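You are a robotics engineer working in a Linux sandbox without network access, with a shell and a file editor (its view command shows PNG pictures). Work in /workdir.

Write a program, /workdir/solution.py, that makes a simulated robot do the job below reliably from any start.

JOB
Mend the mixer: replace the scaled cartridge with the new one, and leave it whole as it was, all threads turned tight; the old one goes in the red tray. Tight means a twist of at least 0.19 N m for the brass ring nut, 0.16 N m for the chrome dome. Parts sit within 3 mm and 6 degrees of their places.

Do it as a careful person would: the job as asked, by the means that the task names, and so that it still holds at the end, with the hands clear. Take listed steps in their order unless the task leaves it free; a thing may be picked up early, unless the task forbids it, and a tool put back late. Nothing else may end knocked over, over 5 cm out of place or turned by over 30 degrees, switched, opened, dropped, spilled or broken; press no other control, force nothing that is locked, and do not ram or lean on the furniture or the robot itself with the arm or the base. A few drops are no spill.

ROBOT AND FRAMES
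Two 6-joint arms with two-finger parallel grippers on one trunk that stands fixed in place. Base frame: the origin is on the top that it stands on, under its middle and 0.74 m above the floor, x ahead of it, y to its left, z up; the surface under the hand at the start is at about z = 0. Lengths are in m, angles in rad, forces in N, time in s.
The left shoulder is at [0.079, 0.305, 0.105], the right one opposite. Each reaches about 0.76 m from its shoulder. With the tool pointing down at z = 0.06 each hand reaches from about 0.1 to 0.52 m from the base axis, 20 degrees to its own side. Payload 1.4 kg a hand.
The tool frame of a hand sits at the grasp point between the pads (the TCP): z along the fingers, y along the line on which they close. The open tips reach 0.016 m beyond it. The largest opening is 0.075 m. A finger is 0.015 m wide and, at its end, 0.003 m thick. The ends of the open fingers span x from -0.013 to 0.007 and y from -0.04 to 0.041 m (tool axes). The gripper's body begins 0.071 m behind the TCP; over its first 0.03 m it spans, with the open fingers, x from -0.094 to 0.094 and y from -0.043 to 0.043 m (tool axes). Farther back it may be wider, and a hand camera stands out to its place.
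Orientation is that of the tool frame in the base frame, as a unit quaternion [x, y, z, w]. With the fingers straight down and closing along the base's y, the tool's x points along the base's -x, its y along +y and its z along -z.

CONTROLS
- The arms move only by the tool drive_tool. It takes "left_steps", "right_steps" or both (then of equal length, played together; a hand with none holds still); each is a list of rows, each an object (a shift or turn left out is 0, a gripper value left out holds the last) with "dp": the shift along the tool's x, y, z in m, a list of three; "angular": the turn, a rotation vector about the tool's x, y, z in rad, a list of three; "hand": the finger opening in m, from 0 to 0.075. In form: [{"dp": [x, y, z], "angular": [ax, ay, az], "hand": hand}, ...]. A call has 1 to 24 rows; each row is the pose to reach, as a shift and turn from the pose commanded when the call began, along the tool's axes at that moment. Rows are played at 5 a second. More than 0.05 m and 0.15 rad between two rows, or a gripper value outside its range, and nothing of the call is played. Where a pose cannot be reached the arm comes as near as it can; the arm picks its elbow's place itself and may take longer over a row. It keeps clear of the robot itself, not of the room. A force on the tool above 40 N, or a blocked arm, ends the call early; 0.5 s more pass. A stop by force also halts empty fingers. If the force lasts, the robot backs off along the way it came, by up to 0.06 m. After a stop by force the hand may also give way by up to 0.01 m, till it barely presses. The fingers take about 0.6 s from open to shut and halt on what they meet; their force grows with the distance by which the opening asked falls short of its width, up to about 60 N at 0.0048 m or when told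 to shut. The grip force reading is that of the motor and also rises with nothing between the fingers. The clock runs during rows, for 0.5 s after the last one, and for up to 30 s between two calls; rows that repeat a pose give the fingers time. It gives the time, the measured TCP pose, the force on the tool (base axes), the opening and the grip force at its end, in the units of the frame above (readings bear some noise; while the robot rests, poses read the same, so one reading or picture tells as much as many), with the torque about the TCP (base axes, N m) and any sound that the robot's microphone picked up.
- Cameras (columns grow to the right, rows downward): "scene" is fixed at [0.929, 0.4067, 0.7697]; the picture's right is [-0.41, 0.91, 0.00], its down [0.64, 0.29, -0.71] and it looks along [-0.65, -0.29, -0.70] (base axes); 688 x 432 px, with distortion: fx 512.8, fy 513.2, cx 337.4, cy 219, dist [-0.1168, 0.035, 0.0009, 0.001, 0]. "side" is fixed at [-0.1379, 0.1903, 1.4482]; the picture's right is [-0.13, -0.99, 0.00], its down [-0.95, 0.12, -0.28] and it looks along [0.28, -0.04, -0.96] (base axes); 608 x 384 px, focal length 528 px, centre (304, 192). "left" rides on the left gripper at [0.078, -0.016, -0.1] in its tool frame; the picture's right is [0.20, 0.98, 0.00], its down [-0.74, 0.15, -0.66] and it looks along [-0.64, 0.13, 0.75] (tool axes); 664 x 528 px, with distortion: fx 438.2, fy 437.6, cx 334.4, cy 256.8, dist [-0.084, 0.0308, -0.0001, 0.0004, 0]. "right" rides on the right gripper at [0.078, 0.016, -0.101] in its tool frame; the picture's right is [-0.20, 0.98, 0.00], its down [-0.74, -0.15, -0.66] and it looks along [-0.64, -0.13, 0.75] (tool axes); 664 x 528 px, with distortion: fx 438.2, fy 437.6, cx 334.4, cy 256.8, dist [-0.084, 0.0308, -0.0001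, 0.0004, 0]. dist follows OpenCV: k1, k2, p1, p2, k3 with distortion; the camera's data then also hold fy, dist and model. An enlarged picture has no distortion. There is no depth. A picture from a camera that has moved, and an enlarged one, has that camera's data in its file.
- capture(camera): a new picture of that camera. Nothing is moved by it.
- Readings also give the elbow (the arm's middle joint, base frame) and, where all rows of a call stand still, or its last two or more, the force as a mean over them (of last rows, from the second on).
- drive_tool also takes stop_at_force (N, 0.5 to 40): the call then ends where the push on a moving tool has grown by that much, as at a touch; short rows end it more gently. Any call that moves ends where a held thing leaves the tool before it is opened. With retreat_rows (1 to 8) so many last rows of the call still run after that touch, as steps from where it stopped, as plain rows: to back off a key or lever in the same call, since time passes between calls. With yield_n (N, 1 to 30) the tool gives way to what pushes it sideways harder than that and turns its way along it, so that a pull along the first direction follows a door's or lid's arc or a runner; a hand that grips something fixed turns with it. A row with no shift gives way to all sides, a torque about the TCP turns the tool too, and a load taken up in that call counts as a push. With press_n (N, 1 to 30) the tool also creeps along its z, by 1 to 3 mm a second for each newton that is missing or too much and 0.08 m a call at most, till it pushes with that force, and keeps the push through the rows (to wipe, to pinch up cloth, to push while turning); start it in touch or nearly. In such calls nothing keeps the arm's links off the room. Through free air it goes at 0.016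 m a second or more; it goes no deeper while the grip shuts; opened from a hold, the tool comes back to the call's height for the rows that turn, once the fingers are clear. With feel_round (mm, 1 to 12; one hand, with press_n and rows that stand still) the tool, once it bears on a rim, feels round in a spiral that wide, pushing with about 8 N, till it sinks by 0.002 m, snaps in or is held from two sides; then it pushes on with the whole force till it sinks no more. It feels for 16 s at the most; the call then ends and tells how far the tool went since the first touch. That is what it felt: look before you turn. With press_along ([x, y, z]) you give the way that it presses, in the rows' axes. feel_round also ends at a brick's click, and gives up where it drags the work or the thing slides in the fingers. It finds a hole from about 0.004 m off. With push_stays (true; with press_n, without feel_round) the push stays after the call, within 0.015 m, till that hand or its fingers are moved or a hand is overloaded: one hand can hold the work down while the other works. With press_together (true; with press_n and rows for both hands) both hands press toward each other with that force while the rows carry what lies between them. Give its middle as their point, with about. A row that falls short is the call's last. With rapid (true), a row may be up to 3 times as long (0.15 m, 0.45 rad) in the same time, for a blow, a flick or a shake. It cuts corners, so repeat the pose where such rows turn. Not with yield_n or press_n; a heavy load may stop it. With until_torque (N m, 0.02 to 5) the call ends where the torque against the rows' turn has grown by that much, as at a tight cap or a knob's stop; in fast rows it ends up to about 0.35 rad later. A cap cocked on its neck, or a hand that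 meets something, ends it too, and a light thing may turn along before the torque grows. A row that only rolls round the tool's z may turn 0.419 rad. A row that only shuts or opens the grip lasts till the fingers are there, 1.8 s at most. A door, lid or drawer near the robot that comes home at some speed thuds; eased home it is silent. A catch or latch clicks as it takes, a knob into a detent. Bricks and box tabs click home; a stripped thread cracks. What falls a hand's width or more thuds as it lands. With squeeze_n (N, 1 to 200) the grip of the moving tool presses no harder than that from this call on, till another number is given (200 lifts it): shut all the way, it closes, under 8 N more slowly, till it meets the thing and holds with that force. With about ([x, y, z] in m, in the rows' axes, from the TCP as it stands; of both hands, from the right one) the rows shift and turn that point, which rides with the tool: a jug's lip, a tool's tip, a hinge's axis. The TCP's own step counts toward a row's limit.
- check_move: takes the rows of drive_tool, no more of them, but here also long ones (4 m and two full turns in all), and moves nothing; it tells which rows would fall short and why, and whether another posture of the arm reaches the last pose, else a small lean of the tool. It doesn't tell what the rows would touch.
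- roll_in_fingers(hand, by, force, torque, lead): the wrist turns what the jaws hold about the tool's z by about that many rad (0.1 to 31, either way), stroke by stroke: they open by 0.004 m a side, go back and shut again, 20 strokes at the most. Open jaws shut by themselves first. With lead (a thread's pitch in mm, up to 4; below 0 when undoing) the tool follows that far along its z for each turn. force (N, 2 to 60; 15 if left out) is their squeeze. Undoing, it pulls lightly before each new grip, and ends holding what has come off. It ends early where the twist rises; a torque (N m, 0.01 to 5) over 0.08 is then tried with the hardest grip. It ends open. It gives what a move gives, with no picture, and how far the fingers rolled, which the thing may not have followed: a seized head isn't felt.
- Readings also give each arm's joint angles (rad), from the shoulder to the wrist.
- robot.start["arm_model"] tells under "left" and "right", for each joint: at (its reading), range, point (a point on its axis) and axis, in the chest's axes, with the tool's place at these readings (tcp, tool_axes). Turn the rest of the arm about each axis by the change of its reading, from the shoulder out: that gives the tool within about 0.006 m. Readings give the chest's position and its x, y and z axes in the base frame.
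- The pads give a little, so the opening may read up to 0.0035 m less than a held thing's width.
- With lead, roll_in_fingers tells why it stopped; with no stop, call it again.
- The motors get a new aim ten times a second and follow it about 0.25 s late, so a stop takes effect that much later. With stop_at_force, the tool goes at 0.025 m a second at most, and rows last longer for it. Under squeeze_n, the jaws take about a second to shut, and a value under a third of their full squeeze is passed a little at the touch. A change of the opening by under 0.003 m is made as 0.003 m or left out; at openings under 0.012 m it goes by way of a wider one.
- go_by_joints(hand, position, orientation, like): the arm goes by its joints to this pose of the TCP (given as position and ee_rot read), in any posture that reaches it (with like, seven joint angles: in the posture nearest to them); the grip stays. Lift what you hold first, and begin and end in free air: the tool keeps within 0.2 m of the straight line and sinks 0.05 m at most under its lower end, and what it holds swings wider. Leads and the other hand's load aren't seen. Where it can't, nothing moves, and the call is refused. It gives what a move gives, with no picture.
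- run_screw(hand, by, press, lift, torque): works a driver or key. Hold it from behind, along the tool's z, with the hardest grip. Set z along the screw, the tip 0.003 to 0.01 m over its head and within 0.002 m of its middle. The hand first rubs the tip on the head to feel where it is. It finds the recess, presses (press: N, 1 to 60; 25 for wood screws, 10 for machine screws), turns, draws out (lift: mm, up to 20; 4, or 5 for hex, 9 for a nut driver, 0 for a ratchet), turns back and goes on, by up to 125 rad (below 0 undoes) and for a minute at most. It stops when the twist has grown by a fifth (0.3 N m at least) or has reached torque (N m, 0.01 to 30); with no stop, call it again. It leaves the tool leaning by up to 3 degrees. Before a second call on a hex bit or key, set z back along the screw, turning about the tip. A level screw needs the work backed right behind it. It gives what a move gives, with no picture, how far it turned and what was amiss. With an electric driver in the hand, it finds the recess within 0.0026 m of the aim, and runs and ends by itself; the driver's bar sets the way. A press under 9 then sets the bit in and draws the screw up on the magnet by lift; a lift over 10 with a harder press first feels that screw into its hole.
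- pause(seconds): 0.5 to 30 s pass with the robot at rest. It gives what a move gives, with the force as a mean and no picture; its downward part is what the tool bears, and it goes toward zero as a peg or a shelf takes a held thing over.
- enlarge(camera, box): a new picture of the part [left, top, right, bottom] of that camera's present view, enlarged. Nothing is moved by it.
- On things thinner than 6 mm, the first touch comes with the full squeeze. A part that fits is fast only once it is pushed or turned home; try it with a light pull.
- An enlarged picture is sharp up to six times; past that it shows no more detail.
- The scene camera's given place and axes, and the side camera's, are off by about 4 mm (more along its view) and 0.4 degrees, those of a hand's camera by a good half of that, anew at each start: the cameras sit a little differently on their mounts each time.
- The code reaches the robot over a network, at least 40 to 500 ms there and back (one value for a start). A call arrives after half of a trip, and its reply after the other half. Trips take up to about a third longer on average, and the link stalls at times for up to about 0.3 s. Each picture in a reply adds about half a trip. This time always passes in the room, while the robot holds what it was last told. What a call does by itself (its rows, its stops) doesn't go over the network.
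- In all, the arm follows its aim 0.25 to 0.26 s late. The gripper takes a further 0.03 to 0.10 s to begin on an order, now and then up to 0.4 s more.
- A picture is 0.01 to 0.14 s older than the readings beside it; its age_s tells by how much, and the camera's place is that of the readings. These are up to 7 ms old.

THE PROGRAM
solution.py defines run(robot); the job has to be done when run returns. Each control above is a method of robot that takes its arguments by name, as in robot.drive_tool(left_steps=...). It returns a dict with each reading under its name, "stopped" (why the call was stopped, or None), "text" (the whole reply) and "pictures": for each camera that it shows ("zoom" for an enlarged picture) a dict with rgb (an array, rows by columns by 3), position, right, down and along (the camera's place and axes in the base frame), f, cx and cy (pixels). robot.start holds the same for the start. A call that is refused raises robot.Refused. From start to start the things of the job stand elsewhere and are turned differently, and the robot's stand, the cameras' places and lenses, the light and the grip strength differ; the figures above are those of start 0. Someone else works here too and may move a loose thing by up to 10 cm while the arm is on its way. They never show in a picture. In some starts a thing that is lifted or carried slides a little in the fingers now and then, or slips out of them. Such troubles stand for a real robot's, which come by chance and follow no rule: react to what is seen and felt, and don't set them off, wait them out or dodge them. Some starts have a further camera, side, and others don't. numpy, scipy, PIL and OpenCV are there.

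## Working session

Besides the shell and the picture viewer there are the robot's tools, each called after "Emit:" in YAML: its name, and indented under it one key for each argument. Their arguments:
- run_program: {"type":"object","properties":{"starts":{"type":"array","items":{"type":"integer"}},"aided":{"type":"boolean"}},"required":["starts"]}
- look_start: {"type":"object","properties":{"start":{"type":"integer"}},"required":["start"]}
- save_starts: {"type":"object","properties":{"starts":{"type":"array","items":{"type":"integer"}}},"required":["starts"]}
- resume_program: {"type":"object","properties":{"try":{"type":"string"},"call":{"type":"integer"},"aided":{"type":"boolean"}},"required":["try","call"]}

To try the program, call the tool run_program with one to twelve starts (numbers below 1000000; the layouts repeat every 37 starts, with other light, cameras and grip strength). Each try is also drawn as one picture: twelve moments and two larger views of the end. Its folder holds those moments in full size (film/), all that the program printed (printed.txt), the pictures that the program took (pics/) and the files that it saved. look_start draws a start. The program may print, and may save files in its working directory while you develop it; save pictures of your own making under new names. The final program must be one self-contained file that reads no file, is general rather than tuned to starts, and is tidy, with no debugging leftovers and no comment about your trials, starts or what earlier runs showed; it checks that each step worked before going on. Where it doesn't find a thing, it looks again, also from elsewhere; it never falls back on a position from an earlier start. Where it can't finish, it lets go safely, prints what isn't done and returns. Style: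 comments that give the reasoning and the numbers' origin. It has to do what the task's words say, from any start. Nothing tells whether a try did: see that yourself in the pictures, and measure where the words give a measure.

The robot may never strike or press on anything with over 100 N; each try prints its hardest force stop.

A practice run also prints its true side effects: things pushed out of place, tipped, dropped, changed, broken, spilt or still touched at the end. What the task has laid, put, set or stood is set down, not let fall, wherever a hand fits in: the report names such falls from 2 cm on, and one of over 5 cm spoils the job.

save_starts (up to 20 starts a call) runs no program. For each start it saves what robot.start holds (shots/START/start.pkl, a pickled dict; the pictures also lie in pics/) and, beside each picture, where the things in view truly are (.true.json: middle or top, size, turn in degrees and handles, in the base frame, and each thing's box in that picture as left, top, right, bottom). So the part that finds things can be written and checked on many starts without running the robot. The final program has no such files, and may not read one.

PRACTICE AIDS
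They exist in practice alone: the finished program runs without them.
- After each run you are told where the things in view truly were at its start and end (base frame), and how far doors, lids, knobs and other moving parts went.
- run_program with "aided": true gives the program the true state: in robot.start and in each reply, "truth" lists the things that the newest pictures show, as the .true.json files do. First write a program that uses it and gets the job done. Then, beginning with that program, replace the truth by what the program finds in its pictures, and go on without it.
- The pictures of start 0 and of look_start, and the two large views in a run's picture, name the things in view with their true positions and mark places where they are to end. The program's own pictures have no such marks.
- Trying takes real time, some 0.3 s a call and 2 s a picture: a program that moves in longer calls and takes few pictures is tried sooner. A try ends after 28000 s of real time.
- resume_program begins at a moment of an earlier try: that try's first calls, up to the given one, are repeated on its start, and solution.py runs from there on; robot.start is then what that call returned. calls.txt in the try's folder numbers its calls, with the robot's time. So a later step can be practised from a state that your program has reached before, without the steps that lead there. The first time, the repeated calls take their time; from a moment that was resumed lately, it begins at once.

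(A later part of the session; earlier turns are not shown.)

Emit:
run_program:
  starts: [18,3,30,7,16,12,33,5,10,22]
  aided: true

```text
start 18: the program ran to its end; ended at 866 s after 477 calls; force stops 0; side effects: none; picture: runs/033_start18/film.png
truly, at the start (base frame, m): new cartridge middle [0.133, 0.26, 0.017], turned -95.0 degrees; chrome dome middle [0.335, 0.195, 0.126], turned -180.0 degrees; tap lever middle [0.299, 0.195, 0.152], turned -180.0 degrees; scrap top [0.36, 0.345, 0.014], turned -90.0 degrees; red tray middle [0.36, 0.345, 0.023], turned -90.0 degrees; basin mixer middle [0.317, 0.195, 0.064], turned -180.0 degrees; tap board middle [0.32, 0.12, 0.005], turned -90.0 degrees; basin mixer leaflet middle [0.608, -0.173, 0.133], turned -90.0 degrees; yellow t-shirt middle [0.49, 0.532, 0.022], its own corners (two of the hem, then the upper outer ends) [[0.513, 0.481, 0.003], [0.484, 0.536, 0.002], [0.552, 0.564, 0.001], [0.375, 0.488, 0.002]], the middle of its top edge [0.455, 0.577, 0.002], 22% lying open
truly, at the end (base frame, m): new cartridge middle [0.335, 0.194, 0.113], turned -180.0 degrees; chrome dome middle [0.335, 0.195, 0.126], turned 18.0 degrees; tap lever middle [0.298, 0.194, 0.152], turned -178.0 degrees; scaled cartridge middle [0.359, 0.341, 0.051], turned -164.0 degrees; scrap top [0.36, 0.345, 0.014], turned -90.0 degrees; basin mixer middle [0.317, 0.195, 0.064], turned -180.0 degrees; tap board middle [0.32, 0.12, 0.005], turned -90.0 degrees; basin mixer leaflet middle [0.608, -0.173, 0.133], turned -90.0 degrees; red tray middle [0.36, 0.345, 0.023], turned -90.0 degrees; yellow t-shirt middle [0.49, 0.532, 0.022], its own corners (two of the hem, then the upper outer ends)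 [[0.513, 0.481, 0.003], [0.484, 0.536, 0.002], [0.552, 0.564, 0.001], [0.375, 0.488, 0.002]], the middle of its top edge [0.455, 0.577, 0.002], 22% lying open
Trying again: the fingers missed the lever.
calls 477 views 48 real 1292 cpu 44

start 3: the program ran to its end; ended at 744 s after 441 calls; force stops 0; side effects: none; picture: runs/033_start3/film.png
truly, at the start (base frame, m): new cartridge middle [0.137, 0.23, 0.017], turned 85.0 degrees; chrome dome middle [0.335, 0.195, 0.126], turned -180.0 degrees; tap lever middle [0.299, 0.195, 0.152], turned -180.0 degrees; scrap top [0.36, 0.345, 0.014], turned -90.0 degrees; red tray middle [0.36, 0.345, 0.023], turned -90.0 degrees; basin mixer middle [0.317, 0.195, 0.064], turned -180.0 degrees; tap board middle [0.32, 0.12, 0.005], turned -90.0 degrees; basin mixer leaflet middle [0.593, -0.146, 0.133], turned -95.0 degrees; yellow t-shirt middle [0.49, 0.532, 0.022], its own corners (two of the hem, then the upper outer ends) [[0.513, 0.481, 0.003], [0.484, 0.536, 0.002], [0.552, 0.564, 0.001], [0.375, 0.488, 0.002]], the middle of its top edge [0.455, 0.577, 0.002], 22% lying open
truly, at the end (base frame, m): new cartridge middle [0.336, 0.194, 0.113], turned 180.0 degrees; chrome dome middle [0.336, 0.195, 0.126], turned 18.0 degrees; tap lever middle [0.299, 0.195, 0.152], turned -179.0 degrees; scaled cartridge middle [0.359, 0.342, 0.051], turned -165.0 degrees; scrap top [0.36, 0.345, 0.014], turned -90.0 degrees; basin mixer middle [0.318, 0.195, 0.064], turned 180.0 degrees; tap board middle [0.32, 0.12, 0.005], turned -90.0 degrees; basin mixer leaflet middle [0.593, -0.146, 0.133], turned -95.0 degrees; red tray middle [0.36, 0.345, 0.023], turned -90.0 degrees; yellow t-shirt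 middle [0.49, 0.532, 0.022], its own corners (two of the hem, then the upper outer ends) [[0.513, 0.481, 0.003], [0.484, 0.536, 0.002], [0.552, 0.564, 0.001], [0.375, 0.488, 0.002]], the middle of its top edge [0.455, 0.577, 0.002], 22% lying open
calls 441 views 40 real 1163 cpu 28

start 30: the program ran to its end; ended at 763 s after 459 calls; force stops 0; side effects: none; picture: runs/033_start30/film.png
truly, at the start (base frame, m): new cartridge middle [0.14, 0.385, 0.016], turned 87.0 degrees; chrome dome middle [0.382, 0.247, 0.126], turned 161.0 degrees; tap lever middle [0.348, 0.259, 0.152], turned 161.0 degrees; scrap top [0.36, 0.445, 0.014], turned -90.0 degrees; red tray middle [0.36, 0.445, 0.023], turned -90.0 degrees; basin mixer middle [0.365, 0.253, 0.064], turned 161.0 degrees; tap board middle [0.32, 0.22, 0.005], turned -90.0 degrees; basin mixer leaflet middle [0.596, -0.061, 0.133], turned -91.0 degrees; yellow t-shirt middle [0.49, 0.632, 0.022], its own corners (two of the hem, then the upper outer ends) [[0.513, 0.581, 0.003], [0.484, 0.636, 0.002], [0.552, 0.664, 0.001], [0.375, 0.588, 0.002]], the middle of its top edge [0.455, 0.677, 0.002], 22% lying open; iron middle [0.741, -0.52, 0.196], turned -90.0 degrees; iron heat dial middle [0.742, -0.535, 0.199], turned to 0.0 degrees (shut 0.0, open 270.0)
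truly, at the end (base frame, m): new cartridge middle [0.383, 0.246, 0.113], turned 162.0 degrees; chrome dome middle [0.383, 0.247, 0.126], turned 164.0 degrees; tap lever middle [0.349, 0.259, 0.152], turned 161.0 degrees; scaled cartridge middle [0.36, 0.442, 0.051], turned -150.0 degrees; scrap top [0.361, 0.445, 0.014], turned -90.0 degrees; basin mixer middle [0.366, 0.253, 0.064], turned 161.0 degrees; tap board middle [0.321, 0.22, 0.005], turned -90.0 degrees; red tray middle [0.361, 0.445, 0.023], turned -90.0 degrees; basin mixer leaflet middle [0.596, -0.061, 0.133], turned -91.0 degrees; iron middle [0.741, -0.52, 0.196], turned -90.0 degrees; iron heat dial middle [0.742, -0.535, 0.199], turned to 0.0 degrees (shut 0.0, open 270.0); yellow t-shirt middle [0.49, 0.632, 0.022], its own corners (two of the hem, then the upper outer ends) [[0.513, 0.581, 0.003], [0.484, 0.636, 0.002], [0.552, 0.664, 0.001], [0.375, 0.588, 0.002]], the middle of its top edge [0.455, 0.677, 0.002], 22% lying open
truly, parts that move: iron heat dial turns from 0 (shut) to 270 (open) degrees: 0 at the start, 0 to 0 on the way, 0 at the end
calls 459 views 43 real 1175 cpu 29

start 7: the program ran to its end; ended at 774 s after 432 calls; force stops 0; side effects: none; picture: runs/033_start7/film.png
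truly, at the start (base frame, m): new cartridge middle [0.131, 0.443, 0.018], turned -85.0 degrees; chrome dome middle [0.382, 0.247, 0.126], turned 161.0 degrees; tap lever middle [0.348, 0.259, 0.152], turned 161.0 degrees; scrap top [0.36, 0.445, 0.014], turned -90.0 degrees; red tray middle [0.36, 0.445, 0.023], turned -90.0 degrees; basin mixer middle [0.365, 0.253, 0.064], turned 161.0 degrees; tap board middle [0.32, 0.22, 0.005], turned -90.0 degrees; basin mixer leaflet middle [0.613, -0.133, 0.133], turned -91.0 degrees; yellow t-shirt middle [0.49, 0.632, 0.022], its own corners (two of the hem, then the upper outer ends) [[0.513, 0.581, 0.003], [0.484, 0.636, 0.002], [0.552, 0.664, 0.001], [0.375, 0.588, 0.002]], the middle of its top edge [0.455, 0.677, 0.002], 22% lying open; iron middle [0.741, -0.52, 0.196], turned -90.0 degrees
truly, at the end (base frame, m): new cartridge middle [0.383, 0.246, 0.113], turned 162.0 degrees; chrome dome middle [0.383, 0.247, 0.126], turned 172.0 degrees; tap lever middle [0.348, 0.259, 0.152], turned 161.0 degrees; scaled cartridge middle [0.358, 0.442, 0.051], turned -150.0 degrees; scrap top [0.36, 0.445, 0.014], turned -90.0 degrees; basin mixer middle [0.366, 0.253, 0.064], turned 161.0 degrees; tap board middle [0.32, 0.22, 0.005], turned -90.0 degrees; basin mixer leaflet middle [0.613, -0.133, 0.133], turned -91.0 degrees; red tray middle [0.36, 0.445, 0.023], turned -90.0 degrees; iron middle [0.741, -0.52, 0.196], turned -90.0 degrees
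truly, parts that move: iron heat dial turns from 0 (shut) to 270 (open) degrees: 0 at the start, 0 to 0 on the way, 0 at the end
calls 432 views 40 real 1186 cpu 26

start 16: the program ran to its end; ended at 898 s after 471 calls; force stops 0; side effects: none; picture: runs/033_start16/film.png
truly, at the start (base frame, m): new cartridge middle [0.131, 0.407, 0.018], turned -91.0 degrees; chrome dome middle [0.382, 0.248, 0.126], turned 161.0 degrees; tap lever middle [0.348, 0.259, 0.152], turned 161.0 degrees; scrap top [0.36, 0.445, 0.014], turned -90.0 degrees; red tray middle [0.36, 0.445, 0.023], turned -90.0 degrees; basin mixer middle [0.365, 0.253, 0.064], turned 161.0 degrees; tap board middle [0.32, 0.22, 0.005], turned -90.0 degrees; basin mixer leaflet middle [0.603, -0.1, 0.133], turned -87.0 degrees; yellow t-shirt middle [0.49, 0.632, 0.022], its own corners (two of the hem, then the upper outer ends) [[0.513, 0.581, 0.003], [0.484, 0.636, 0.002], [0.552, 0.664, 0.001], [0.375, 0.588, 0.002]], the middle of its top edge [0.455, 0.677, 0.002], 22% lying open
truly, at the end (base frame, m): new cartridge middle [0.387, 0.244, 0.113], turned 163.0 degrees; chrome dome middle [0.386, 0.245, 0.126], turned 156.0 degrees; tap lever middle [0.352, 0.254, 0.152], turned 164.0 degrees; scaled cartridge middle [0.362, 0.444, 0.051], turned -150.0 degrees; scrap top [0.361, 0.445, 0.014], turned -90.0 degrees; basin mixer middle [0.369, 0.249, 0.064], turned 164.0 degrees; tap board middle [0.321, 0.22, 0.005], turned -90.0 degrees; red tray middle [0.361, 0.445, 0.023], turned -90.0 degrees; basin mixer leaflet middle [0.603, -0.1, 0.133], turned -87.0 degrees; yellow t-shirt middle [0.49, 0.632, 0.022], its own corners (two of the hem, then the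 upper outer ends) [[0.513, 0.581, 0.003], [0.484, 0.636, 0.002], [0.552, 0.664, 0.001], [0.375, 0.588, 0.002]], the middle of its top edge [0.455, 0.677, 0.002], 22% lying open
truly, parts that move: iron heat dial turns from 0 (shut) to 270 (open) degrees: 0 at the start, 0 to 0 on the way, 0 at the end
Trying again: a move ended early: stopped in row 5 (left hand): the held thing left the tool; the commanded pose is now the measured one.
calls 471 views 48 real 1364 cpu 32

start 12: the program ran to its end; ended at 881 s after 571 calls; force stops 0; side effects: bm new is still touched; picture: runs/033_start12/film.png
truly, at the start (base frame, m): new cartridge middle [0.228, 0.402, 0.047], turned -3.0 degrees; chrome dome middle [0.335, 0.195, 0.126], turned -180.0 degrees; tap lever middle [0.299, 0.195, 0.152], turned -180.0 degrees; scrap top [0.36, 0.345, 0.014], turned -90.0 degrees; red tray middle [0.36, 0.345, 0.023], turned -90.0 degrees; basin mixer middle [0.317, 0.195, 0.064], turned -180.0 degrees; tap board middle [0.32, 0.12, 0.005], turned -90.0 degrees; basin mixer leaflet middle [0.574, -0.143, 0.133], turned -87.0 degrees; yellow t-shirt middle [0.49, 0.532, 0.022], its own corners (two of the hem, then the upper outer ends) [[0.513, 0.481, 0.003], [0.484, 0.536, 0.002], [0.552, 0.564, 0.001], [0.375, 0.488, 0.002]], the middle of its top edge [0.455, 0.577, 0.002], 22% lying open
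truly, at the end (base frame, m): new cartridge middle [0.337, 0.195, 0.168], turned -93.0 degrees; brass ring nut middle [0.231, -0.05, 0.019], turned 150.0 degrees; chrome dome middle [0.319, 0.06, 0.018], turned 172.0 degrees; tap lever middle [0.197, 0.074, 0.026], turned 165.0 degrees; scaled cartridge middle [0.359, 0.342, 0.051], turned -165.0 degrees; scrap top [0.361, 0.345, 0.014], turned -90.0 degrees; basin mixer middle [0.319, 0.195, 0.064], turned -180.0 degrees; tap board middle [0.321, 0.12, 0.005], turned -90.0 degrees; basin mixer leaflet middle [0.574, -0.143, 0.133], turned -87.0 degrees; red tray middle [0.361, 0.345, 0.023], turned -90.0 degrees; yellow t-shirt middle [0.49, 0.532, 0.022], its own corners (two of the hem, then the upper outer ends) [[0.513, 0.481, 0.003], [0.484, 0.536, 0.002], [0.552, 0.564, 0.001], [0.375, 0.488, 0.002]], the middle of its top edge [0.455, 0.577, 0.002], 22% lying open
Trying again: the new cartridge does not go on.
Trying again: the new cartridge does not go on.
Trying again: the new cartridge does not go on.
Trying again: the new cartridge does not go on.
EXC GiveUp('the new cartridge gave trouble time and again') [570]   RECOVER the new cartridge does not go on w=8.5 z=181 true new d=[  0.   0. 106.] yaw=87 tilt=1
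calls 571 views 35 real 1339 cpu 27

start 33: the program ran to its end; ended at 729 s after 534 calls; force stops 0; side effects: bm new is still touched; picture: runs/033_start33/film.png
truly, at the start (base frame, m): new cartridge middle [0.246, 0.363, 0.047], turned 26.0 degrees; chrome dome middle [0.335, 0.195, 0.126], turned -180.0 degrees; tap lever middle [0.299, 0.195, 0.152], turned -180.0 degrees; scrap top [0.353, 0.323, 0.014], turned 178.0 degrees; red tray middle [0.353, 0.323, 0.023], turned 178.0 degrees; basin mixer middle [0.317, 0.195, 0.064], turned -180.0 degrees; basin mixer leaflet middle [0.578, -0.178, 0.133], turned -90.0 degrees; tap board middle [0.32, 0.12, 0.005], turned -90.0 degrees; yellow t-shirt middle [0.49, 0.532, 0.022], its own corners (two of the hem, then the upper outer ends) [[0.513, 0.481, 0.003], [0.484, 0.536, 0.002], [0.552, 0.564, 0.001], [0.375, 0.488, 0.002]], the middle of its top edge [0.455, 0.577, 0.002], 22% lying open
truly, at the end (base frame, m): new cartridge middle [0.337, 0.197, 0.166], turned -4.0 degrees; brass ring nut middle [0.233, -0.049, 0.019], turned 148.0 degrees; chrome dome middle [0.318, 0.065, 0.018], turned 172.0 degrees; tap lever middle [0.2, 0.085, 0.026], turned 150.0 degrees; scaled cartridge middle [0.353, 0.324, 0.051], turned -180.0 degrees; scrap top [0.354, 0.323, 0.014], turned 178.0 degrees; basin mixer middle [0.319, 0.196, 0.064], turned 180.0 degrees; tap board middle [0.321, 0.12, 0.005], turned -90.0 degrees; basin mixer leaflet middle [0.578, -0.178, 0.133], turned -90.0 degrees; red tray middle [0.354, 0.323, 0.023], turned 178.0 degrees; yellow t-shirt middle [0.49, 0.532, 0.022], its own corners (two of the hem, then the upper outer ends) [[0.513, 0.481, 0.003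], [0.484, 0.536, 0.002], [0.552, 0.564, 0.001], [0.375, 0.488, 0.002]], the middle of its top edge [0.455, 0.577, 0.002], 22% lying open
Trying again: the new cartridge does not go on.
Trying again: the new cartridge does not go on.
Trying again: the new cartridge does not go on.
Trying again: the new cartridge does not go on.
EXC GiveUp('the new cartridge gave trouble time and again') [533]   RECOVER the new cartridge does not go on w=8.4 z=181 true new d=[ -1.   0. 106.] yaw=176 tilt=0
calls 534 views 33 real 1123 cpu 25

start 5: the program ran to its end; ended at 538 s after 286 calls; force stops 0; side effects: bm worn is still touched; bm nut is still touched; picture: runs/033_start5/film.png
truly, at the start (base frame, m): new cartridge middle [0.2, 0.356, 0.047], turned 134.0 degrees; chrome dome middle [0.335, 0.195, 0.126], turned -180.0 degrees; tap lever middle [0.299, 0.195, 0.152], turned -180.0 degrees; scrap top [0.36, 0.345, 0.014], turned -90.0 degrees; red tray middle [0.36, 0.345, 0.023], turned -90.0 degrees; basin mixer middle [0.317, 0.195, 0.064], turned -180.0 degrees; basin mixer leaflet middle [0.593, -0.186, 0.133], turned -91.0 degrees; tap board middle [0.32, 0.12, 0.005], turned -90.0 degrees; yellow t-shirt middle [0.49, 0.532, 0.022], its own corners (two of the hem, then the upper outer ends) [[0.513, 0.481, 0.003], [0.484, 0.536, 0.002], [0.552, 0.564, 0.001], [0.375, 0.488, 0.002]], the middle of its top edge [0.455, 0.577, 0.002], 22% lying open
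truly, at the end (base frame, m): new cartridge middle [0.336, 0.194, 0.113], turned -180.0 degrees; brass ring nut middle [0.266, 0.356, 0.21], turned -119.0 degrees; chrome dome middle [0.316, 0.062, 0.018], turned 172.0 degrees; tap lever middle [0.195, 0.073, 0.026], turned 166.0 degrees; scaled cartridge middle [0.265, 0.354, 0.202], turned -135.0 degrees; scrap top [0.36, 0.345, 0.014], turned -90.0 degrees; red tray middle [0.36, 0.345, 0.023], turned -90.0 degrees; basin mixer leaflet middle [0.593, -0.186, 0.133], turned -91.0 degrees; basin mixer middle [0.317, 0.195, 0.064], turned -180.0 degrees; tap board middle [0.32, 0.12, 0.005], turned -90.0 degrees; yellow t-shirt middle [0.49, 0.532, 0.022], its own corners (two of the hem, then the upper outer ends) [[0.513, 0.481, 0.003], [0.484, 0.536, 0.002], [0.552, 0.564, 0.001], [0.375, 0.488, 0.002]], the middle of its top edge [0.455, 0.577, 0.002], 22% lying open
Trying again: a move ended early: stopped in row 6 (left hand): the held thing left the tool; the commanded pose is now the measured one.
Trying again: the ring nut is not in the fingers as it should be.
Trying again: the ring nut is not in the fingers as it should be.
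Trying again: the ring nut is not in the fingers as it should be.
Trying again: the ring nut is not in the fingers as it should be.
EXC GiveUp('the ring nut gave trouble time and again') [286]   MOVED old [  0.   0. 105.] true old d=[-70. 159. 161.] yaw=45 tilt=14 hand [250.1 350.7  90.2]
calls 286 views 53 real 792 cpu 39

start 10: the program ran to its end; ended at 756 s after 433 calls; force stops 0; side effects: none; picture: runs/033_start10/film.png
truly, at the start (base frame, m): new cartridge middle [0.229, 0.361, 0.047], turned -133.0 degrees; chrome dome middle [0.335, 0.195, 0.126], turned -180.0 degrees; tap lever middle [0.299, 0.195, 0.152], turned -180.0 degrees; scrap top [0.36, 0.345, 0.014], turned -90.0 degrees; red tray middle [0.36, 0.345, 0.023], turned -90.0 degrees; basin mixer middle [0.317, 0.195, 0.064], turned -180.0 degrees; basin mixer leaflet middle [0.6, -0.191, 0.133], turned -87.0 degrees; tap board middle [0.32, 0.12, 0.005], turned -90.0 degrees; yellow t-shirt middle [0.49, 0.532, 0.022], its own corners (two of the hem, then the upper outer ends) [[0.513, 0.481, 0.003], [0.484, 0.536, 0.002], [0.552, 0.564, 0.001], [0.375, 0.488, 0.002]], the middle of its top edge [0.455, 0.577, 0.002], 22% lying open
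truly, at the end (base frame, m): new cartridge middle [0.335, 0.194, 0.113], turned 179.0 degrees; chrome dome middle [0.335, 0.195, 0.126], turned 1.0 degrees; tap lever middle [0.299, 0.194, 0.152], turned -178.0 degrees; scaled cartridge middle [0.361, 0.344, 0.051], turned -165.0 degrees; scrap top [0.36, 0.345, 0.014], turned -90.0 degrees; basin mixer middle [0.317, 0.195, 0.064], turned 180.0 degrees; tap board middle [0.32, 0.12, 0.005], turned -90.0 degrees; basin mixer leaflet middle [0.6, -0.191, 0.133], turned -87.0 degrees; red tray middle [0.36, 0.345, 0.023], turned -90.0 degrees; yellow t-shirt middle [0.49, 0.532, 0.022], its own corners (two of the hem, then the upper outer ends) [[0.513, 0.481, 0.003], [0.484, 0.536, 0.002], [0.552, 0.564, 0.001], [0.375, 0.488, 0.002]], the middle of its top edge [0.455, 0.577, 0.002], 22% lying open
Trying again: the fingers missed the ring nut.
calls 433 views 41 real 1164 cpu 26

start 22: the program ran to its end; ended at 639 s after 387 calls; force stops 0; side effects: none; picture: runs/033_start22/film.png
truly, at the start (base frame, m): new cartridge middle [0.221, 0.41, 0.047], turned -140.0 degrees; chrome dome middle [0.335, 0.195, 0.126], turned -180.0 degrees; tap lever middle [0.299, 0.195, 0.152], turned -180.0 degrees; scrap top [0.36, 0.345, 0.014], turned -90.0 degrees; red tray middle [0.36, 0.345, 0.023], turned -90.0 degrees; basin mixer middle [0.317, 0.195, 0.064], turned -180.0 degrees; basin mixer leaflet middle [0.577, -0.181, 0.133], turned -93.0 degrees; tap board middle [0.32, 0.12, 0.005], turned -90.0 degrees; yellow t-shirt middle [0.49, 0.532, 0.022], its own corners (two of the hem, then the upper outer ends) [[0.513, 0.481, 0.003], [0.484, 0.536, 0.002], [0.552, 0.564,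 0.001], [0.375, 0.488, 0.002]], the middle of its top edge [0.455, 0.577, 0.002], 22% lying open
truly, at the end (base frame, m): new cartridge middle [0.336, 0.194, 0.113], turned 180.0 degrees; chrome dome middle [0.335, 0.195, 0.126], turned 19.0 degrees; tap lever middle [0.299, 0.195, 0.152], turned -179.0 degrees; scaled cartridge middle [0.36, 0.342, 0.051], turned -165.0 degrees; scrap top [0.36, 0.345, 0.014], turned -90.0 degrees; basin mixer middle [0.317, 0.195, 0.064], turned 180.0 degrees; tap board middle [0.32, 0.12, 0.005], turned -90.0 degrees; basin mixer leaflet middle [0.577, -0.181, 0.133], turned -93.0 degrees; red tray middle [0.36, 0.345, 0.023], turned -90.0 degrees; yellow t-shirt middle [0.49, 0.532, 0.022], its own corners (two of the hem, then the upper outer ends) [[0.513, 0.481, 0.003], [0.484, 0.536, 0.002], [0.552, 0.564, 0.001], [0.375, 0.488, 0.002]], the middle of its top edge [0.455, 0.577, 0.002], 22% lying open
calls 387 views 36 real 1009 cpu 25
```

```bash
cd /workdir; for s in 12 33 10 22 18 3 30 7 16; do echo "--- $s"; grep -E "flanks|key|measure_stem" runs/033_start$s/notes.txt | cut -c1-200; done
```

```text
--- 12
[175]   e14 measure_stem new v24 None [] mine d=[-105.5  208.6   11.7] yaw=178 tilt=0 | true new d=[-107.  207.   10.] yaw=177 tilt=0
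[179]   e16 measure_stem new v25 None [] mine d=[-105.   208.2   12.5] yaw=176 tilt=0 | true new d=[-107.  207.   10.] yaw=177 tilt=0
[179]   flanks [17.4 17.4]
[183]   e18 measure_stem new v26 None [] mine d=[-104.7  208.4   12.5] yaw=176 tilt=0 | true new d=[-107.  207.   10.] yaw=177 tilt=0
[183]   flanks [17.5 17.6]
[188]   e20 measure_stem new v27 None [] mine d=[-105.2  209.    13.2] yaw=178 tilt=0 | true new d=[-107.  207.   10.] yaw=177 tilt=0
[188]   flanks [17.5 17.4]
[188]   key True mine d=[-105.2  209.    13.2] yaw=88 tilt=0 true new d=[-107.  207.   10.] yaw=177 tilt=0
--- 33
[177]   e14 measure_stem new v24 None [] mine d=[-90.5 168.5  12.5] yaw=-152 tilt=0 | true new d=[-89. 168.  10.] yaw=-154 tilt=0
[181]   e16 measure_stem new v25 None [] mine d=[-90.4 168.6  12.7] yaw=-154 tilt=0 | true new d=[-89. 168.  10.] yaw=-154 tilt=0
[181]   flanks [17.4 17.7]
[185]   e18 measure_stem new v26 None [] mine d=[-90.5 169.6  13.3] yaw=-152 tilt=0 | true new d=[-89. 168.  10.] yaw=-154 tilt=0
[185]   flanks [17.5 17.4]
[190]   e20 measure_stem new v27 None [] mine d=[-89.1 169.1  12.8] yaw=-154 tilt=0 | true new d=[-89. 168.  10.] yaw=-154 tilt=0
[190]   flanks [17.4 17.6]
[190]   key True mine d=[-89.1 169.1  12.8] yaw=26 tilt=0 true new d=[-89. 168.  10.] yaw=-154 tilt=0
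--- 10
[181]   e14 measure_stem new v24 None [] mine d=[-107.5  167.8   12.6] yaw=138 tilt=0 | true new d=[-106.  166.   10.] yaw=47 tilt=0
[185]   e16 measure_stem new v25 None [] mine d=[-107.2  167.5   13. ] yaw=138 tilt=0 | true new d=[-106.  166.   10.] yaw=47 tilt=0
[185]   flanks [17.2 19.5]
[189]   e18 measure_stem new v26 None [] mine d=[-107.3  168.1   13. ] yaw=138 tilt=0 | true new d=[-106.  166.   10.] yaw=47 tilt=0
[189]   flanks [17.5 17.5]
[189]   key True mine d=[-107.3  168.1   13. ] yaw=48 tilt=0 true new d=[-106.  166.   10.] yaw=47 tilt=0
--- 22
[176]   e14 measure_stem new v24 None [] mine d=[-117.7  218.    12.2] yaw=-141 tilt=0 | true new d=[-114.  215.   10.] yaw=40 tilt=0
[180]   e16 measure_stem new v25 None [] mine d=[-117.4  217.4   11.9] yaw=-139 tilt=0 | true new d=[-114.  215.   10.] yaw=40 tilt=0
[180]   flanks [17.2 19.4]
[184]   e18 measure_stem new v26 None [] mine d=[-116.9  218.5   12.4] yaw=-139 tilt=0 | true new d=[-114.  215.   10.] yaw=40 tilt=0
[184]   flanks [17.4 17.4]
[184]   key True mine d=[-116.9  218.5   12.4] yaw=41 tilt=0 true new d=[-114.  215.   10.] yaw=40 tilt=0
--- 18
[221]   e20 measure_stem new v28 None [] mine d=[-102.7 -245.7   12. ] yaw=45 tilt=0 | true new d=[-105. -246.   10.] yaw=40 tilt=0
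[225]   e22 measure_stem new v29 None [] mine d=[-102.3 -245.5   12.4] yaw=41 tilt=0 | true new d=[-105. -246.   10.] yaw=40 tilt=0
[225]   flanks [17.5 17.5]
[229]   e24 measure_stem new v30 None [] mine d=[-101.2 -246.1   12.6] yaw=41 tilt=0 | true new d=[-105. -246.   10.] yaw=40 tilt=0
[229]   flanks [17.6 17.4]
[234]   e26 measure_stem new v31 None [] mine d=[-102.7 -246.8   12.7] yaw=41 tilt=0 | true new d=[-105. -246.   10.] yaw=40 tilt=0
[234]   flanks [16.8 19.6]
[234]   key True mine d=[-102.7 -246.8   12.7] yaw=41 tilt=0 true new d=[-105. -246.   10.] yaw=40 tilt=0
--- 3
[233]   e20 measure_stem new v28 None [] mine d=[-102.1  150.6   12.6] yaw=78 tilt=0 | true new d=[-103.  149.   10.] yaw=80 tilt=0
[237]   e22 measure_stem new v29 None [] mine d=[-102.1  150.6   12.6] yaw=76 tilt=0 | true new d=[-103.  149.   10.] yaw=80 tilt=0
[237]   flanks [17.4 17.5]
[241]   e24 measure_stem new v30 None [] mine d=[-101.1  150.5   11.8] yaw=78 tilt=0 | true new d=[-103.  149.   10.] yaw=80 tilt=0
[241]   flanks [17.5 19.5]
[241]   key True mine d=[-101.1  150.5   11.8] yaw=78 tilt=0 true new d=[-103.  149.   10.] yaw=80 tilt=0
--- 30
[222]   e20 measure_stem new v28 None [] mine d=[-153.1 -224.8   12. ] yaw=-96 tilt=0 | true new d=[-149.  -226.1   10. ] yaw=173 tilt=0
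[226]   e22 measure_stem new v29 None [] mine d=[-152.8 -224.7   12.3] yaw=-100 tilt=0 | true new d=[-149.  -226.1   10. ] yaw=173 tilt=0
[226]   flanks [17.5 17.5]
[230]   e24 measure_stem new v30 None [] mine d=[-153.1 -224.8   12.1] yaw=-98 tilt=0 | true new d=[-149.  -226.1   10. ] yaw=173 tilt=0
[230]   flanks [17.4 17.3]
[235]   e26 measure_stem new v31 None [] mine d=[-152.5 -225.5   12.1] yaw=-99 tilt=0 | true new d=[-149.  -226.1   10. ] yaw=173 tilt=0
[235]   flanks [17.3 17.3]
[235]   key True mine d=[-152.5 -225.5   12.1] yaw=171 tilt=0 true new d=[-149.  -226.1   10. ] yaw=173 tilt=0
--- 7
[226]   e20 measure_stem new v28 None [] mine d=[-151.8 -222.1   11.6] yaw=-98 tilt=0 | true new d=[-148.  -226.1   10. ] yaw=-8 tilt=0
[230]   e22 measure_stem new v29 None [] mine d=[-151.3 -222.3   11.7] yaw=-100 tilt=0 | true new d=[-148.  -226.1   10. ] yaw=-8 tilt=0
[230]   flanks [17.4 19.6]
[234]   e24 measure_stem new v30 None [] mine d=[-151.7 -222.7   11.6] yaw=-100 tilt=0 | true new d=[-148.  -226.1   10. ] yaw=-8 tilt=0
[234]   flanks [17.3 17.3]
[234]   key True mine d=[-151.7 -222.7   11.6] yaw=-10 tilt=0 true new d=[-148.  -226.1   10. ] yaw=-8 tilt=0
--- 16
[239]   e22 measure_stem new v32 None [] mine d=[  -2.2 -135.6   12.5] yaw=-70 tilt=0 | true new d=[  -2.3 -137.    10. ] yaw=18 tilt=0
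[243]   e24 measure_stem new v33 None [] mine d=[  -2.4 -135.5   13.2] yaw=-72 tilt=0 | true new d=[  -2.3 -137.    10. ] yaw=18 tilt=0
[243]   flanks [17.6 19.6]
[247]   e26 measure_stem new v34 None [] mine d=[  -3.1 -136.6   12.7] yaw=-72 tilt=0 | true new d=[  -2.3 -137.    10. ] yaw=18 tilt=0
[247]   flanks [17.4 17.6]
[247]   key True mine d=[  -3.1 -136.6   12.7] yaw=18 tilt=0 true new d=[  -2.3 -137.    10. ] yaw=18 tilt=0
```

```bash
cd /workdir && sed -n '/== remove ring/,$p' runs/033_start5/notes.txt | cut -c1-220 | head -70
```

```text
[ 94] == remove ring nut t=178.9 cpu=14
[ 99]   e7 measure_mixer  v20 True [0.48] moved [-0.2  1.4  0.8] z=1.5
[104]   closed w=35.7 true nut d=[  0.   0. 112.] yaw=0 tilt=0
[109]   closed w=35.5 true nut d=[  0.   0. 113.] yaw=-175 tilt=0
[114]   closed w=35.5 true nut d=[  0.   0. 114.] yaw=8 tilt=0
[119]   closed w=35.4 true nut d=[  0.   0. 115.] yaw=-170 tilt=0
[124]   closed w=35.7 true nut d=[  0.   0. 115.] yaw=12 tilt=0
[129]   closed w=35.6 true nut d=[  0.   0. 116.] yaw=-170 tilt=0
[132]   free True
[134]    ! stopped in row 6 (left hand): the held thing left the tool; the commanded pose is now the measured one
[134]   RECOVER a move ended early: stopped in row 6 (left hand): the held thing left the tool; the commanded pose is now the measured one w=0.0 z=182 true nut d=[  2.   1. 118.] yaw=11 tilt=18
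[142]   e8 search nut v23 False [] - | true nut d=[  2.   1. 118.] yaw=11 tilt=18
[150]   e9 search nut v27 False [] - | true nut d=[  2.   1. 118.] yaw=11 tilt=18
[161]   e10 search nut v32 True [0.27, 0.35, 0.39, 0.34] mine d=[72.2 23.  22.7] yaw=-179 tilt=0 | true nut d=[  2.   1. 118.] yaw=11 tilt=18
[161] == remove scaled cartridge t=None cpu=19
[165]   e11 measure_mixer  v33 True [0.43] moved [-0.5 -1.2 -0.7] z=0.8
[170]   closed w=8.5 true old d=[ 0. -1. 76.] yaw=0 tilt=0
[171]   MOVED nut [ 1. -1. 41.] true nut d=[  1.  -1. 157.] yaw=16 tilt=2 hand [321.8 196.3 153.3]
[173]   MOVED nut [ 25. 151.  -1.] true nut d=[ 26. 150. 166.] yaw=32 tilt=2 hand [321.4 195.  210.2]
[174]   MOVED nut [  1.  -1. -69.] true nut d=[ 27. 149.  98.] yaw=31 tilt=2 hand [346.5 344.2 209. ]
[175]   e12 measure_held old v34 True [0.56, 0.56] mine d=[ 28.9 150.9  64. ] yaw=15 tilt=2 | true old d=[ 27. 148.  62.] yaw=15 tilt=2
[175]   e13 tray_stayed  v34 True [] 
[176]   MOVED nut [ -1.  -1. -41.] true nut d=[ 26. 148.  57.] yaw=32 tilt=1 hand [348.2 345.4 140.7]
[180]   press from mine d=[ 26.4 148.6  22.2] yaw=15 tilt=0 | true old d=[ 26. 147.  21.] yaw=15 tilt=1 -> short 2.8 lag 2.8 F=8.3 w=8.5 true old d=[ 26. 147.  14.] yaw=15 tilt=1
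[183] == fit new cartridge t=367.9 cpu=20
[188]   e14 measure new v35 True [0.4] mine d=[-134.7  163.6   12.3] yaw=-178 tilt=0 | true new d=[-135.  161.   10.] yaw=-45 tilt=0
[188]   e15 measure_stem new v35 None [] mine d=[-134.7  163.6   12.3] yaw=-138 tilt=0 | true new d=[-135.  161.   10.] yaw=-45 tilt=0
[192]   e16 measure new v36 True [0.39] mine d=[-134.6  163.4   12.5] yaw=-138 tilt=0 | true new d=[-135.  161.   10.] yaw=-45 tilt=0
[192]   e17 measure_stem new v36 None [] mine d=[-134.6  163.4   12.5] yaw=-136 tilt=0 | true new d=[-135.  161.   10.] yaw=-45 tilt=0
[192]   flanks [17.  17.5]
[196]   e18 measure new v37 True [0.4] mine d=[-135.1  163.7   12.9] yaw=-136 tilt=0 | true new d=[-135.  161.   10.] yaw=-45 tilt=0
[196]   e19 measure_stem new v37 None [] mine d=[-135.1  163.7   12.9] yaw=-136 tilt=0 | true new d=[-135.  161.   10.] yaw=-45 tilt=0
[196]   flanks [17.5 19.7]
[196]   key True mine d=[-135.1  163.7   12.9] yaw=-46 tilt=0 true new d=[-135.  161.   10.] yaw=-45 tilt=0
[197]   pick new pad [ 0.   0.  68.7] z [-3.4  0.  -9.4] access 1.00
[202]   e20 measure new v38 True [0.5] mine d=[-133.8  163.2   10.9] yaw=-46 tilt=0 | true new d=[-135.  161.   10.] yaw=-45 tilt=0
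[205]   closed w=8.5 true new d=[-133.  160.   10.] yaw=-47 tilt=0
[210]   e21 measure_held new v39 True [0.66, 0.66] mine d=[  2.2 -35.9 132.7] yaw=-0 tilt=0 | true new d=[  0. -38. 131.] yaw=0 tilt=0
[210]   e22 measure_mixer  v39 True [0.66] moved [ 0.9  1.3 -1.4] z=-0.6
[224]   press from mine d=[ -0.2  -0.2 121.1] yaw=-0 tilt=0 | true new d=[  0.   0. 120.] yaw=1 tilt=1 -> short 4.4 lag 4.4 F=10.7 w=8.5 true new d=[ 0.  0. 98.] yaw=1 tilt=1
[235]   press from mine d=[ 0.5 -0.1 98.5] yaw=-0 tilt=1 | true new d=[ 0.  0. 98.] yaw=1 tilt=1 -> short 9.1 lag 9.1 F=24.4 w=8.5 true new d=[ 1. -1. 76.] yaw=0 tilt=2
[238] == fit ring nut t=447.8 cpu=22
[238]   pick nut pad [ 0.   0.  18.1] z [ 1.4  1.4 -9.8] access 0.63
[242]   e23 measure nut v40 False [0.1] mine d=[72.  22.1 22.7] yaw=-180 tilt=0 | true nut d=[ 26. 148.  50.] yaw=32 tilt=0
[249]   e24 search nut v43 False [0.22] mine d=[72.  22.1 22.7] yaw=-180 tilt=0 | true nut d=[ 26. 148.  50.] yaw=32 tilt=0
[258]   e25 search nut v47 True [0.34] mine d=[ 23.5 148.1  13.4] yaw=179 tilt=0 | true nut d=[ 26. 148.  50.] yaw=32 tilt=0
[258]   pick nut pad [ 0.   0.  18.7] z [ 3.3  0.9 -9.4] access 1.00
[262]   e26 measure nut v48 True [0.4] mine d=[ 27.2 147.2  13.9] yaw=179 tilt=0 | true nut d=[ 26. 148.  50.] yaw=32 tilt=0
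[265]   closed w=36.4 true nut d=[ 27. 147.  50.] yaw=31 tilt=0
[266]   MOVED old [ 1.  1. 48.] true old d=[ 27. 148.  62.] yaw=15 tilt=1 hand [348.4 343.1  40.4]
[267]   MOVED old [ -2.  -1. 102.] true old d=[ 25. 147. 164.] yaw=15 tilt=1 hand [348.4 343.9  89.3]
[268]   MOVED old [ -24. -183.   -3.] true old d=[  1. -36. 162.] yaw=-21 tilt=1 hand [346.9 343.5 191.3]
[270]   e27 measure_held nut v49 False [0.16, 0.25] mine d=[  7.2 -36.9 163.5] yaw=142 tilt=17 | true nut d=[  1. -36. 200.] yaw=-5 tilt=0
[270]   RECOVER the ring nut is not in the fingers as it should be w=36.4 z=191 true nut d=[  1. -36. 200.] yaw=-5 tilt=0
[273]   MOVED old [-71. 195.  -6.] true old d=[-71. 160. 162.] yaw=44 tilt=13 hand [322.7 162.9 197.4]
[274]   MOVED old [   1.   -2. -106.] true old d=[-70. 158.  55.] yaw=45 tilt=18 hand [250.3 350.6 194.4]
[275]   e28 measure_held nut v50 False [0.24, 0.25] mine d=[-72.9 154.7  60. ] yaw=-151 tilt=0 | true nut d=[-68. 160.  88.] yaw=62 tilt=17
[275]   RECOVER the ring nut is not in the fingers as it should be w=36.4 z=89 true nut d=[-68. 160.  88.] yaw=62 tilt=17
[276]   MOVED old [  0.   1. 106.] true old d=[-70. 159. 162.] yaw=44 tilt=14 hand [250.6 349.2  88.7]
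[279]   MOVED old [  -1.   -1. -106.] true old d=[-71. 158.  56.] yaw=45 tilt=18 hand [250.6 350.8 194.4]
[280]   e29 measure_held nut v51 False [0.25, 0.26] mine d=[-74.  155.   60.7] yaw=-151 tilt=0 | true nut d=[-69. 160.  89.] yaw=62 tilt=17
[280]   RECOVER the ring nut is not in the fingers as it should be w=36.4 z=89 true nut d=[-69. 160.  89.] yaw=62 tilt=17
[281]   MOVED old [  1.   0. 104.] true old d=[-70. 158. 160.] yaw=44 tilt=14 hand [249.7 349.5  89.5]
[284]   MOVED old [   0.    0. -104.] true old d=[-70. 159.  57.] yaw=45 tilt=17 hand [251.  349.8 194.1]
[285]   e30 measure_held nut v52 False [0.24, 0.23] mine d=[-73.5 156.4  61.4] yaw=-150 tilt=0 | true nut d=[-68. 161.  90.] yaw=62 tilt=17
[285]   RECOVER the ring nut is not in the fingers as it should be w=36.4 z=90 true nut d=[-68. 161.  90.] yaw=62 tilt=17
[286]   MOVED old [  0.   0. 105.] true old d=[-70. 159. 161.] yaw=45 tilt=14 hand [250.1 350.7  90.2]
[286] EXC Traceback (most recent call last):
  File "solution.py", line 2024, in run
    real_run(P)
```

```bash
cd /workdir && for s in 16 18 10; do echo "--- $s"; grep -E -B7 -A9 "RECOVER" runs/033_start$s/notes.txt | cut -c1-210; done; grep -h MOVED runs/033_start{16,18,10,3,30,7,12,33,22}/notes.txt | cut -c1-200 | head -20
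```

```text
--- 16
[162]   e12 tray_stayed  v23 True [] 
[167]   press from mine d=[-31.5 202.2  23. ] yaw=47 tilt=0 | true old d=[-24.3 199.   19. ] yaw=47 tilt=0 -> short 4.2 lag 4.2 F=15.3 w=8.3 true old d=[-23.3 200.   14. ] yaw=46 tilt=0
[170] == fit new cartridge t=340.2 cpu=16
[171]   pick new pad [ 0.  0. 16.] z [10. -0.  0.] access 1.00
[176]   e13 measure new v24 True [0.5] mine d=[-223.8  159.2   17.9] yaw=-164 tilt=90 | true new d=[-253.3  163.    -7. ] yaw=105 tilt=90
[179]   closed w=33.7 true new d=[-253.3  163.    -7. ] yaw=105 tilt=90
[180]    ! stopped in row 5 (left hand): the held thing left the tool; the commanded pose is now the measured one
[180]   RECOVER a move ended early: stopped in row 5 (left hand): the held thing left the tool; the commanded pose is now the measured one w=0.0 z=75 true new d=[-247.3  108.    -7. ] yaw=-90 tilt=90
[189]   e14 search new v27 True [0.61, 0.35, 0.38, 0.25] mine d=[-204.   152.4   17.3] yaw=-172 tilt=90 | true new d=[-232.3  164.    -7. ] yaw=90 tilt=90
[190]    ! left hand would fall short: row 1, 2, 3, 4, 5, 6 (row 1: joint 6 at its end (1 is at the shoulder); short by 0
[191]   pick new pad [-0.  0. 16.] z [10.  0.  0.] access 0.96
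[195]   e15 measure new v28 True [0.55] mine d=[-204.7  151.8   17.6] yaw=-179 tilt=90 | true new d=[-232.3  164.    -7. ] yaw=90 tilt=90
[198]   closed w=33.3 true new d=[-232.3  164.    -7. ] yaw=90 tilt=90
[203]   e16 measure_held new v29 True [0.72, 0.7] mine d=[ -22.9 -197.    80.3] yaw=43 tilt=90 | true new d=[  -4.3 -166.    52. ] yaw=-15 tilt=91
[203]   e17 is_clear  v29 True [] 
[208]   press from mine d=[ -21.8 -196.9   36. ] yaw=-139 tilt=90 | true new d=[  -2.3 -165.     8. ] yaw=-15 tilt=90 -> short 4.0 lag 4.0 F=12.9 w=33.3 true new d=[  -3.3 -165.     3. ] yaw=-15 tilt=90
[211]   pick new pad [-0. -0. 50.] z [ 7.   0.  -7.2] access 0.52
--- 18
[409]    ! stopped in row 23 (left hand): the torque grew by the amount asked; the commanded pose is now the measured one
[413]   closed w=45.7 true dome d=[  0.   0. 118.] yaw=-161 tilt=0
[415]   twist 0.34 true dome d=[  0.   0. 118.] yaw=-162 tilt=0
[417] == fit lever t=764.4 cpu=33
[417]   pick lever pad [ 0.   0.  14.7] z [-3.4  0.  -9.4] access 1.00
[421]   MOVED lever [ 43. -29.  -4.] true lever d=[ -60.7 -158.6   -9. ] yaw=-43 tilt=15 hand [247.   63.2 182.7]
[422]   e39 measure lever v40 True [0.34] mine d=[ -98.1 -124.8    9.5] yaw=-41 tilt=0 | true lever d=[ -59.7 -159.6   -2. ] yaw=-43 tilt=10
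[425]   RECOVER the fingers missed the lever w=21.6 z=32 true lever d=[ -55.8 -160.6   10. ] yaw=-41 tilt=0
[428]   pick lever pad [ 0.  -0.  14.7] z [-3.4  0.  -9.4] access 1.00
[432]   e40 measure lever v41 False [0.2] mine d=[ -98.1 -124.8    9.5] yaw=-41 tilt=0 | true lever d=[ -55.8 -159.6   10. ] yaw=-41 tilt=0
[440]   e41 search lever v44 True [0.54, 0.5, 0.19, 0.3] mine d=[ -58.5 -165.2   11.4] yaw=-44 tilt=0 | true lever d=[ -55.8 -159.6   10. ] yaw=-41 tilt=0
[440]   pick lever pad [ 0.   0.  14.7] z [-3.5  0.  -9.4] access 1.00
[444]   e42 measure lever v45 True [0.67] mine d=[ -57.4 -161.3   10.2] yaw=-43 tilt=0 | true lever d=[ -55.8 -159.6   10. ] yaw=-41 tilt=0
[448]   closed w=43.9 true lever d=[ -56.8 -160.6   10. ] yaw=-41 tilt=0
[453]   e43 measure_held lever v46 True [0.54, 0.48] mine d=[  3.4  36.2 166.1] yaw=-0 tilt=1 | true lever d=[ -0.   35.3 165. ] yaw=2 tilt=1
[453]   e44 measure_mixer  v46 True [0.5] moved [ 0.9  0.8 -1.1] z=0.6
[466]   press from mine d=[ -0.   -0.  153.5] yaw=-0 tilt=0 | true lever d=[ -1.    1.3 154. ] yaw=2 tilt=0 -> short 2.4 lag 2.4 F=4.6 w=43.9 true lever d=[ -1.    0.3 136. ] yaw=2 tilt=1
--- 10
[205]   e21 measure_mixer  v28 True [0.7] moved [ 0.9 -0.3 -1.7] z=-1.1
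[220]   press from mine d=[  0.   -0.7 120.9] yaw=-0 tilt=0 | true new d=[ -1.  -2. 121.] yaw=0 tilt=0 -> short 3.3 lag 3.3 F=9.2 w=8.5 true new d=[ 0. -1. 97.] yaw=0 tilt=0
[231]   press from mine d=[ 0.4 -0.6 97.3] yaw=-0 tilt=0 | true new d=[ 0. -1. 97.] yaw=0 tilt=0 -> short 9.4 lag 9.4 F=21.8 w=8.5 true new d=[ 0. -1. 76.] yaw=0 tilt=0
[234] == fit ring nut t=413.1 cpu=20
[234]   pick nut pad [-0.  -0.  18.7] z [-3.3  0.9 -9.4] access 1.00
[238]   e22 measure nut v29 True [0.57] mine d=[-107.  -240.5    9.8] yaw=-45 tilt=0 | true nut d=[-105. -243.   10.] yaw=-32 tilt=0
[239]   MOVED nut [  5. -68.   0.] true nut d=[-100. -311.   10.] yaw=-34 tilt=0 hand [223.4 -41.9  86.6]
[244]   RECOVER the fingers missed the ring nut w=0.0 z=36 true nut d=[-100. -311.   10.] yaw=-34 tilt=0
[247]   pick nut pad [ 0.  -0.  18.7] z [-3.3  0.9 -9.4] access 1.00
[251]   e23 measure nut v30 False [0.1] mine d=[-107.  -240.5    9.8] yaw=-45 tilt=0 | true nut d=[-100. -311.   10.] yaw=-34 tilt=0
[258]   e24 search nut v33 True [0.44, 0.27, 0.18, 0.1] mine d=[-103.  -306.7    9.5] yaw=-179 tilt=0 | true nut d=[-100. -311.   10.] yaw=-34 tilt=0
[258]   pick nut pad [ 0.  -0.  18.7] z [ 0.9 -3.3 -9.4] access 1.00
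[262]   e25 measure nut v34 True [0.57] mine d=[-102.5 -307.5    9.5] yaw=-179 tilt=0 | true nut d=[-100. -311.   10.] yaw=-34 tilt=0
[265]   closed w=36.0 true nut d=[ -99. -311.   10.] yaw=-34 tilt=0
[270]   e26 measure_held nut v35 True [0.42, 0.44] mine d=[ 12.6 -11.  162. ] yaw=-126 tilt=0 | true nut d=[ 12. -12. 161.] yaw=18 tilt=0
[270]   e27 measure_mixer  v35 True [0.59] moved [-0.7  1.8  2.5] z=1.4
[286]   press from mine d=[  1.    0.4 140. ] yaw=-128 tilt=0 | true nut d=[  0.   1. 139.] yaw=18 tilt=0 -> short 0.0 lag 0.0 F=3.4 w=35.7 true nut d=[  0.   0. 117.] yaw=17 tilt=0
[291]   MOVED nut [ 87. -26.   0.] true nut d=[ -66.3 -248.    10. ] yaw=-60 tilt=0 hand [222.   22.6  86.7]
[421]   MOVED lever [ 43. -29.  -4.] true lever d=[ -60.7 -158.6   -9. ] yaw=-43 tilt=15 hand [247.   63.2 182.7]
[239]   MOVED nut [  5. -68.   0.] true nut d=[-100. -311.   10.] yaw=-34 tilt=0 hand [223.4 -41.9  86.6]
```

```bash
cd /workdir && cat dev/ev.py; cat dev/ed.py
```

```text
"""replay logged events offline"""
from data import *
import shapes
G={'__name__':'sol'}
src=''.join(open(f).read() for f in sorted(glob.glob('/workdir/src/p*.py')))+open('/workdir/dev_tail.py').read()
open('/tmp/sol_dev.py','w').write(src); exec(compile(src,'/tmp/sol_dev.py','exec'),G)
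globals().update({k:v for k,v in G.items() if k not in('__name__','load','run')})
np.set_printoptions(precision=2, suppress=True, linewidth=200)
_C={}
def log(run):
    if run not in _C:
        if len(_C)>3: _C.clear()
        _C[run]=load(run)
    return _C[run]
def job_at(run,S):
    D=log(run); job=Job(Arm(Stub(D['start']),'left')); restore(job,S); return job
def event(run,i,when='before'):
    D=log(run); e=D['events'][i]; job=job_at(run,e[when]); V=[]
    for k,t in zip(e['views'],e['tools']):
        v=view_of(G,job.arm,D['log'][k]); v.tool=unplain(t); V.append(v)
    job.arm.q,job.arm.width=e[when]['q'],e[when]['width']
    return job,V,e
def events(run,name,part=None):
    return [i for i,e in enumerate(log(run)['events']) if e['name']==name and (part is None or e['part']==part)]
def over(v,items,size=450): return shapes.overlay(G,v,items,size=size)
def sub(s, old, new):
    assert s.count(old) == 1, (s.count(old), old)
    return s.replace(old, new)
def between(s, a, b, new):
    assert s.count(a) == 1, (s.count(a), a)
    i = s.index(a); j = s.index(b, i) if b else len(s); return s[:i] + new + s[j:]
class F:
    def __init__(s, name):
        import glob; s.path = glob.glob(f'/workdir/src/{name}*.py')[0] if not name.endswith('.py') else '/workdir/' + name
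    def __enter__(s): s.t = open(s.path).read(); return s
    def sub(s, a, b): s.t = sub(s.t, a, b)
    def between(s, a, b, c): s.t = between(s.t, a, b, c)
    def __exit__(s, e, *a):
        if e is None: open(s.path, 'w').write(s.t)
```

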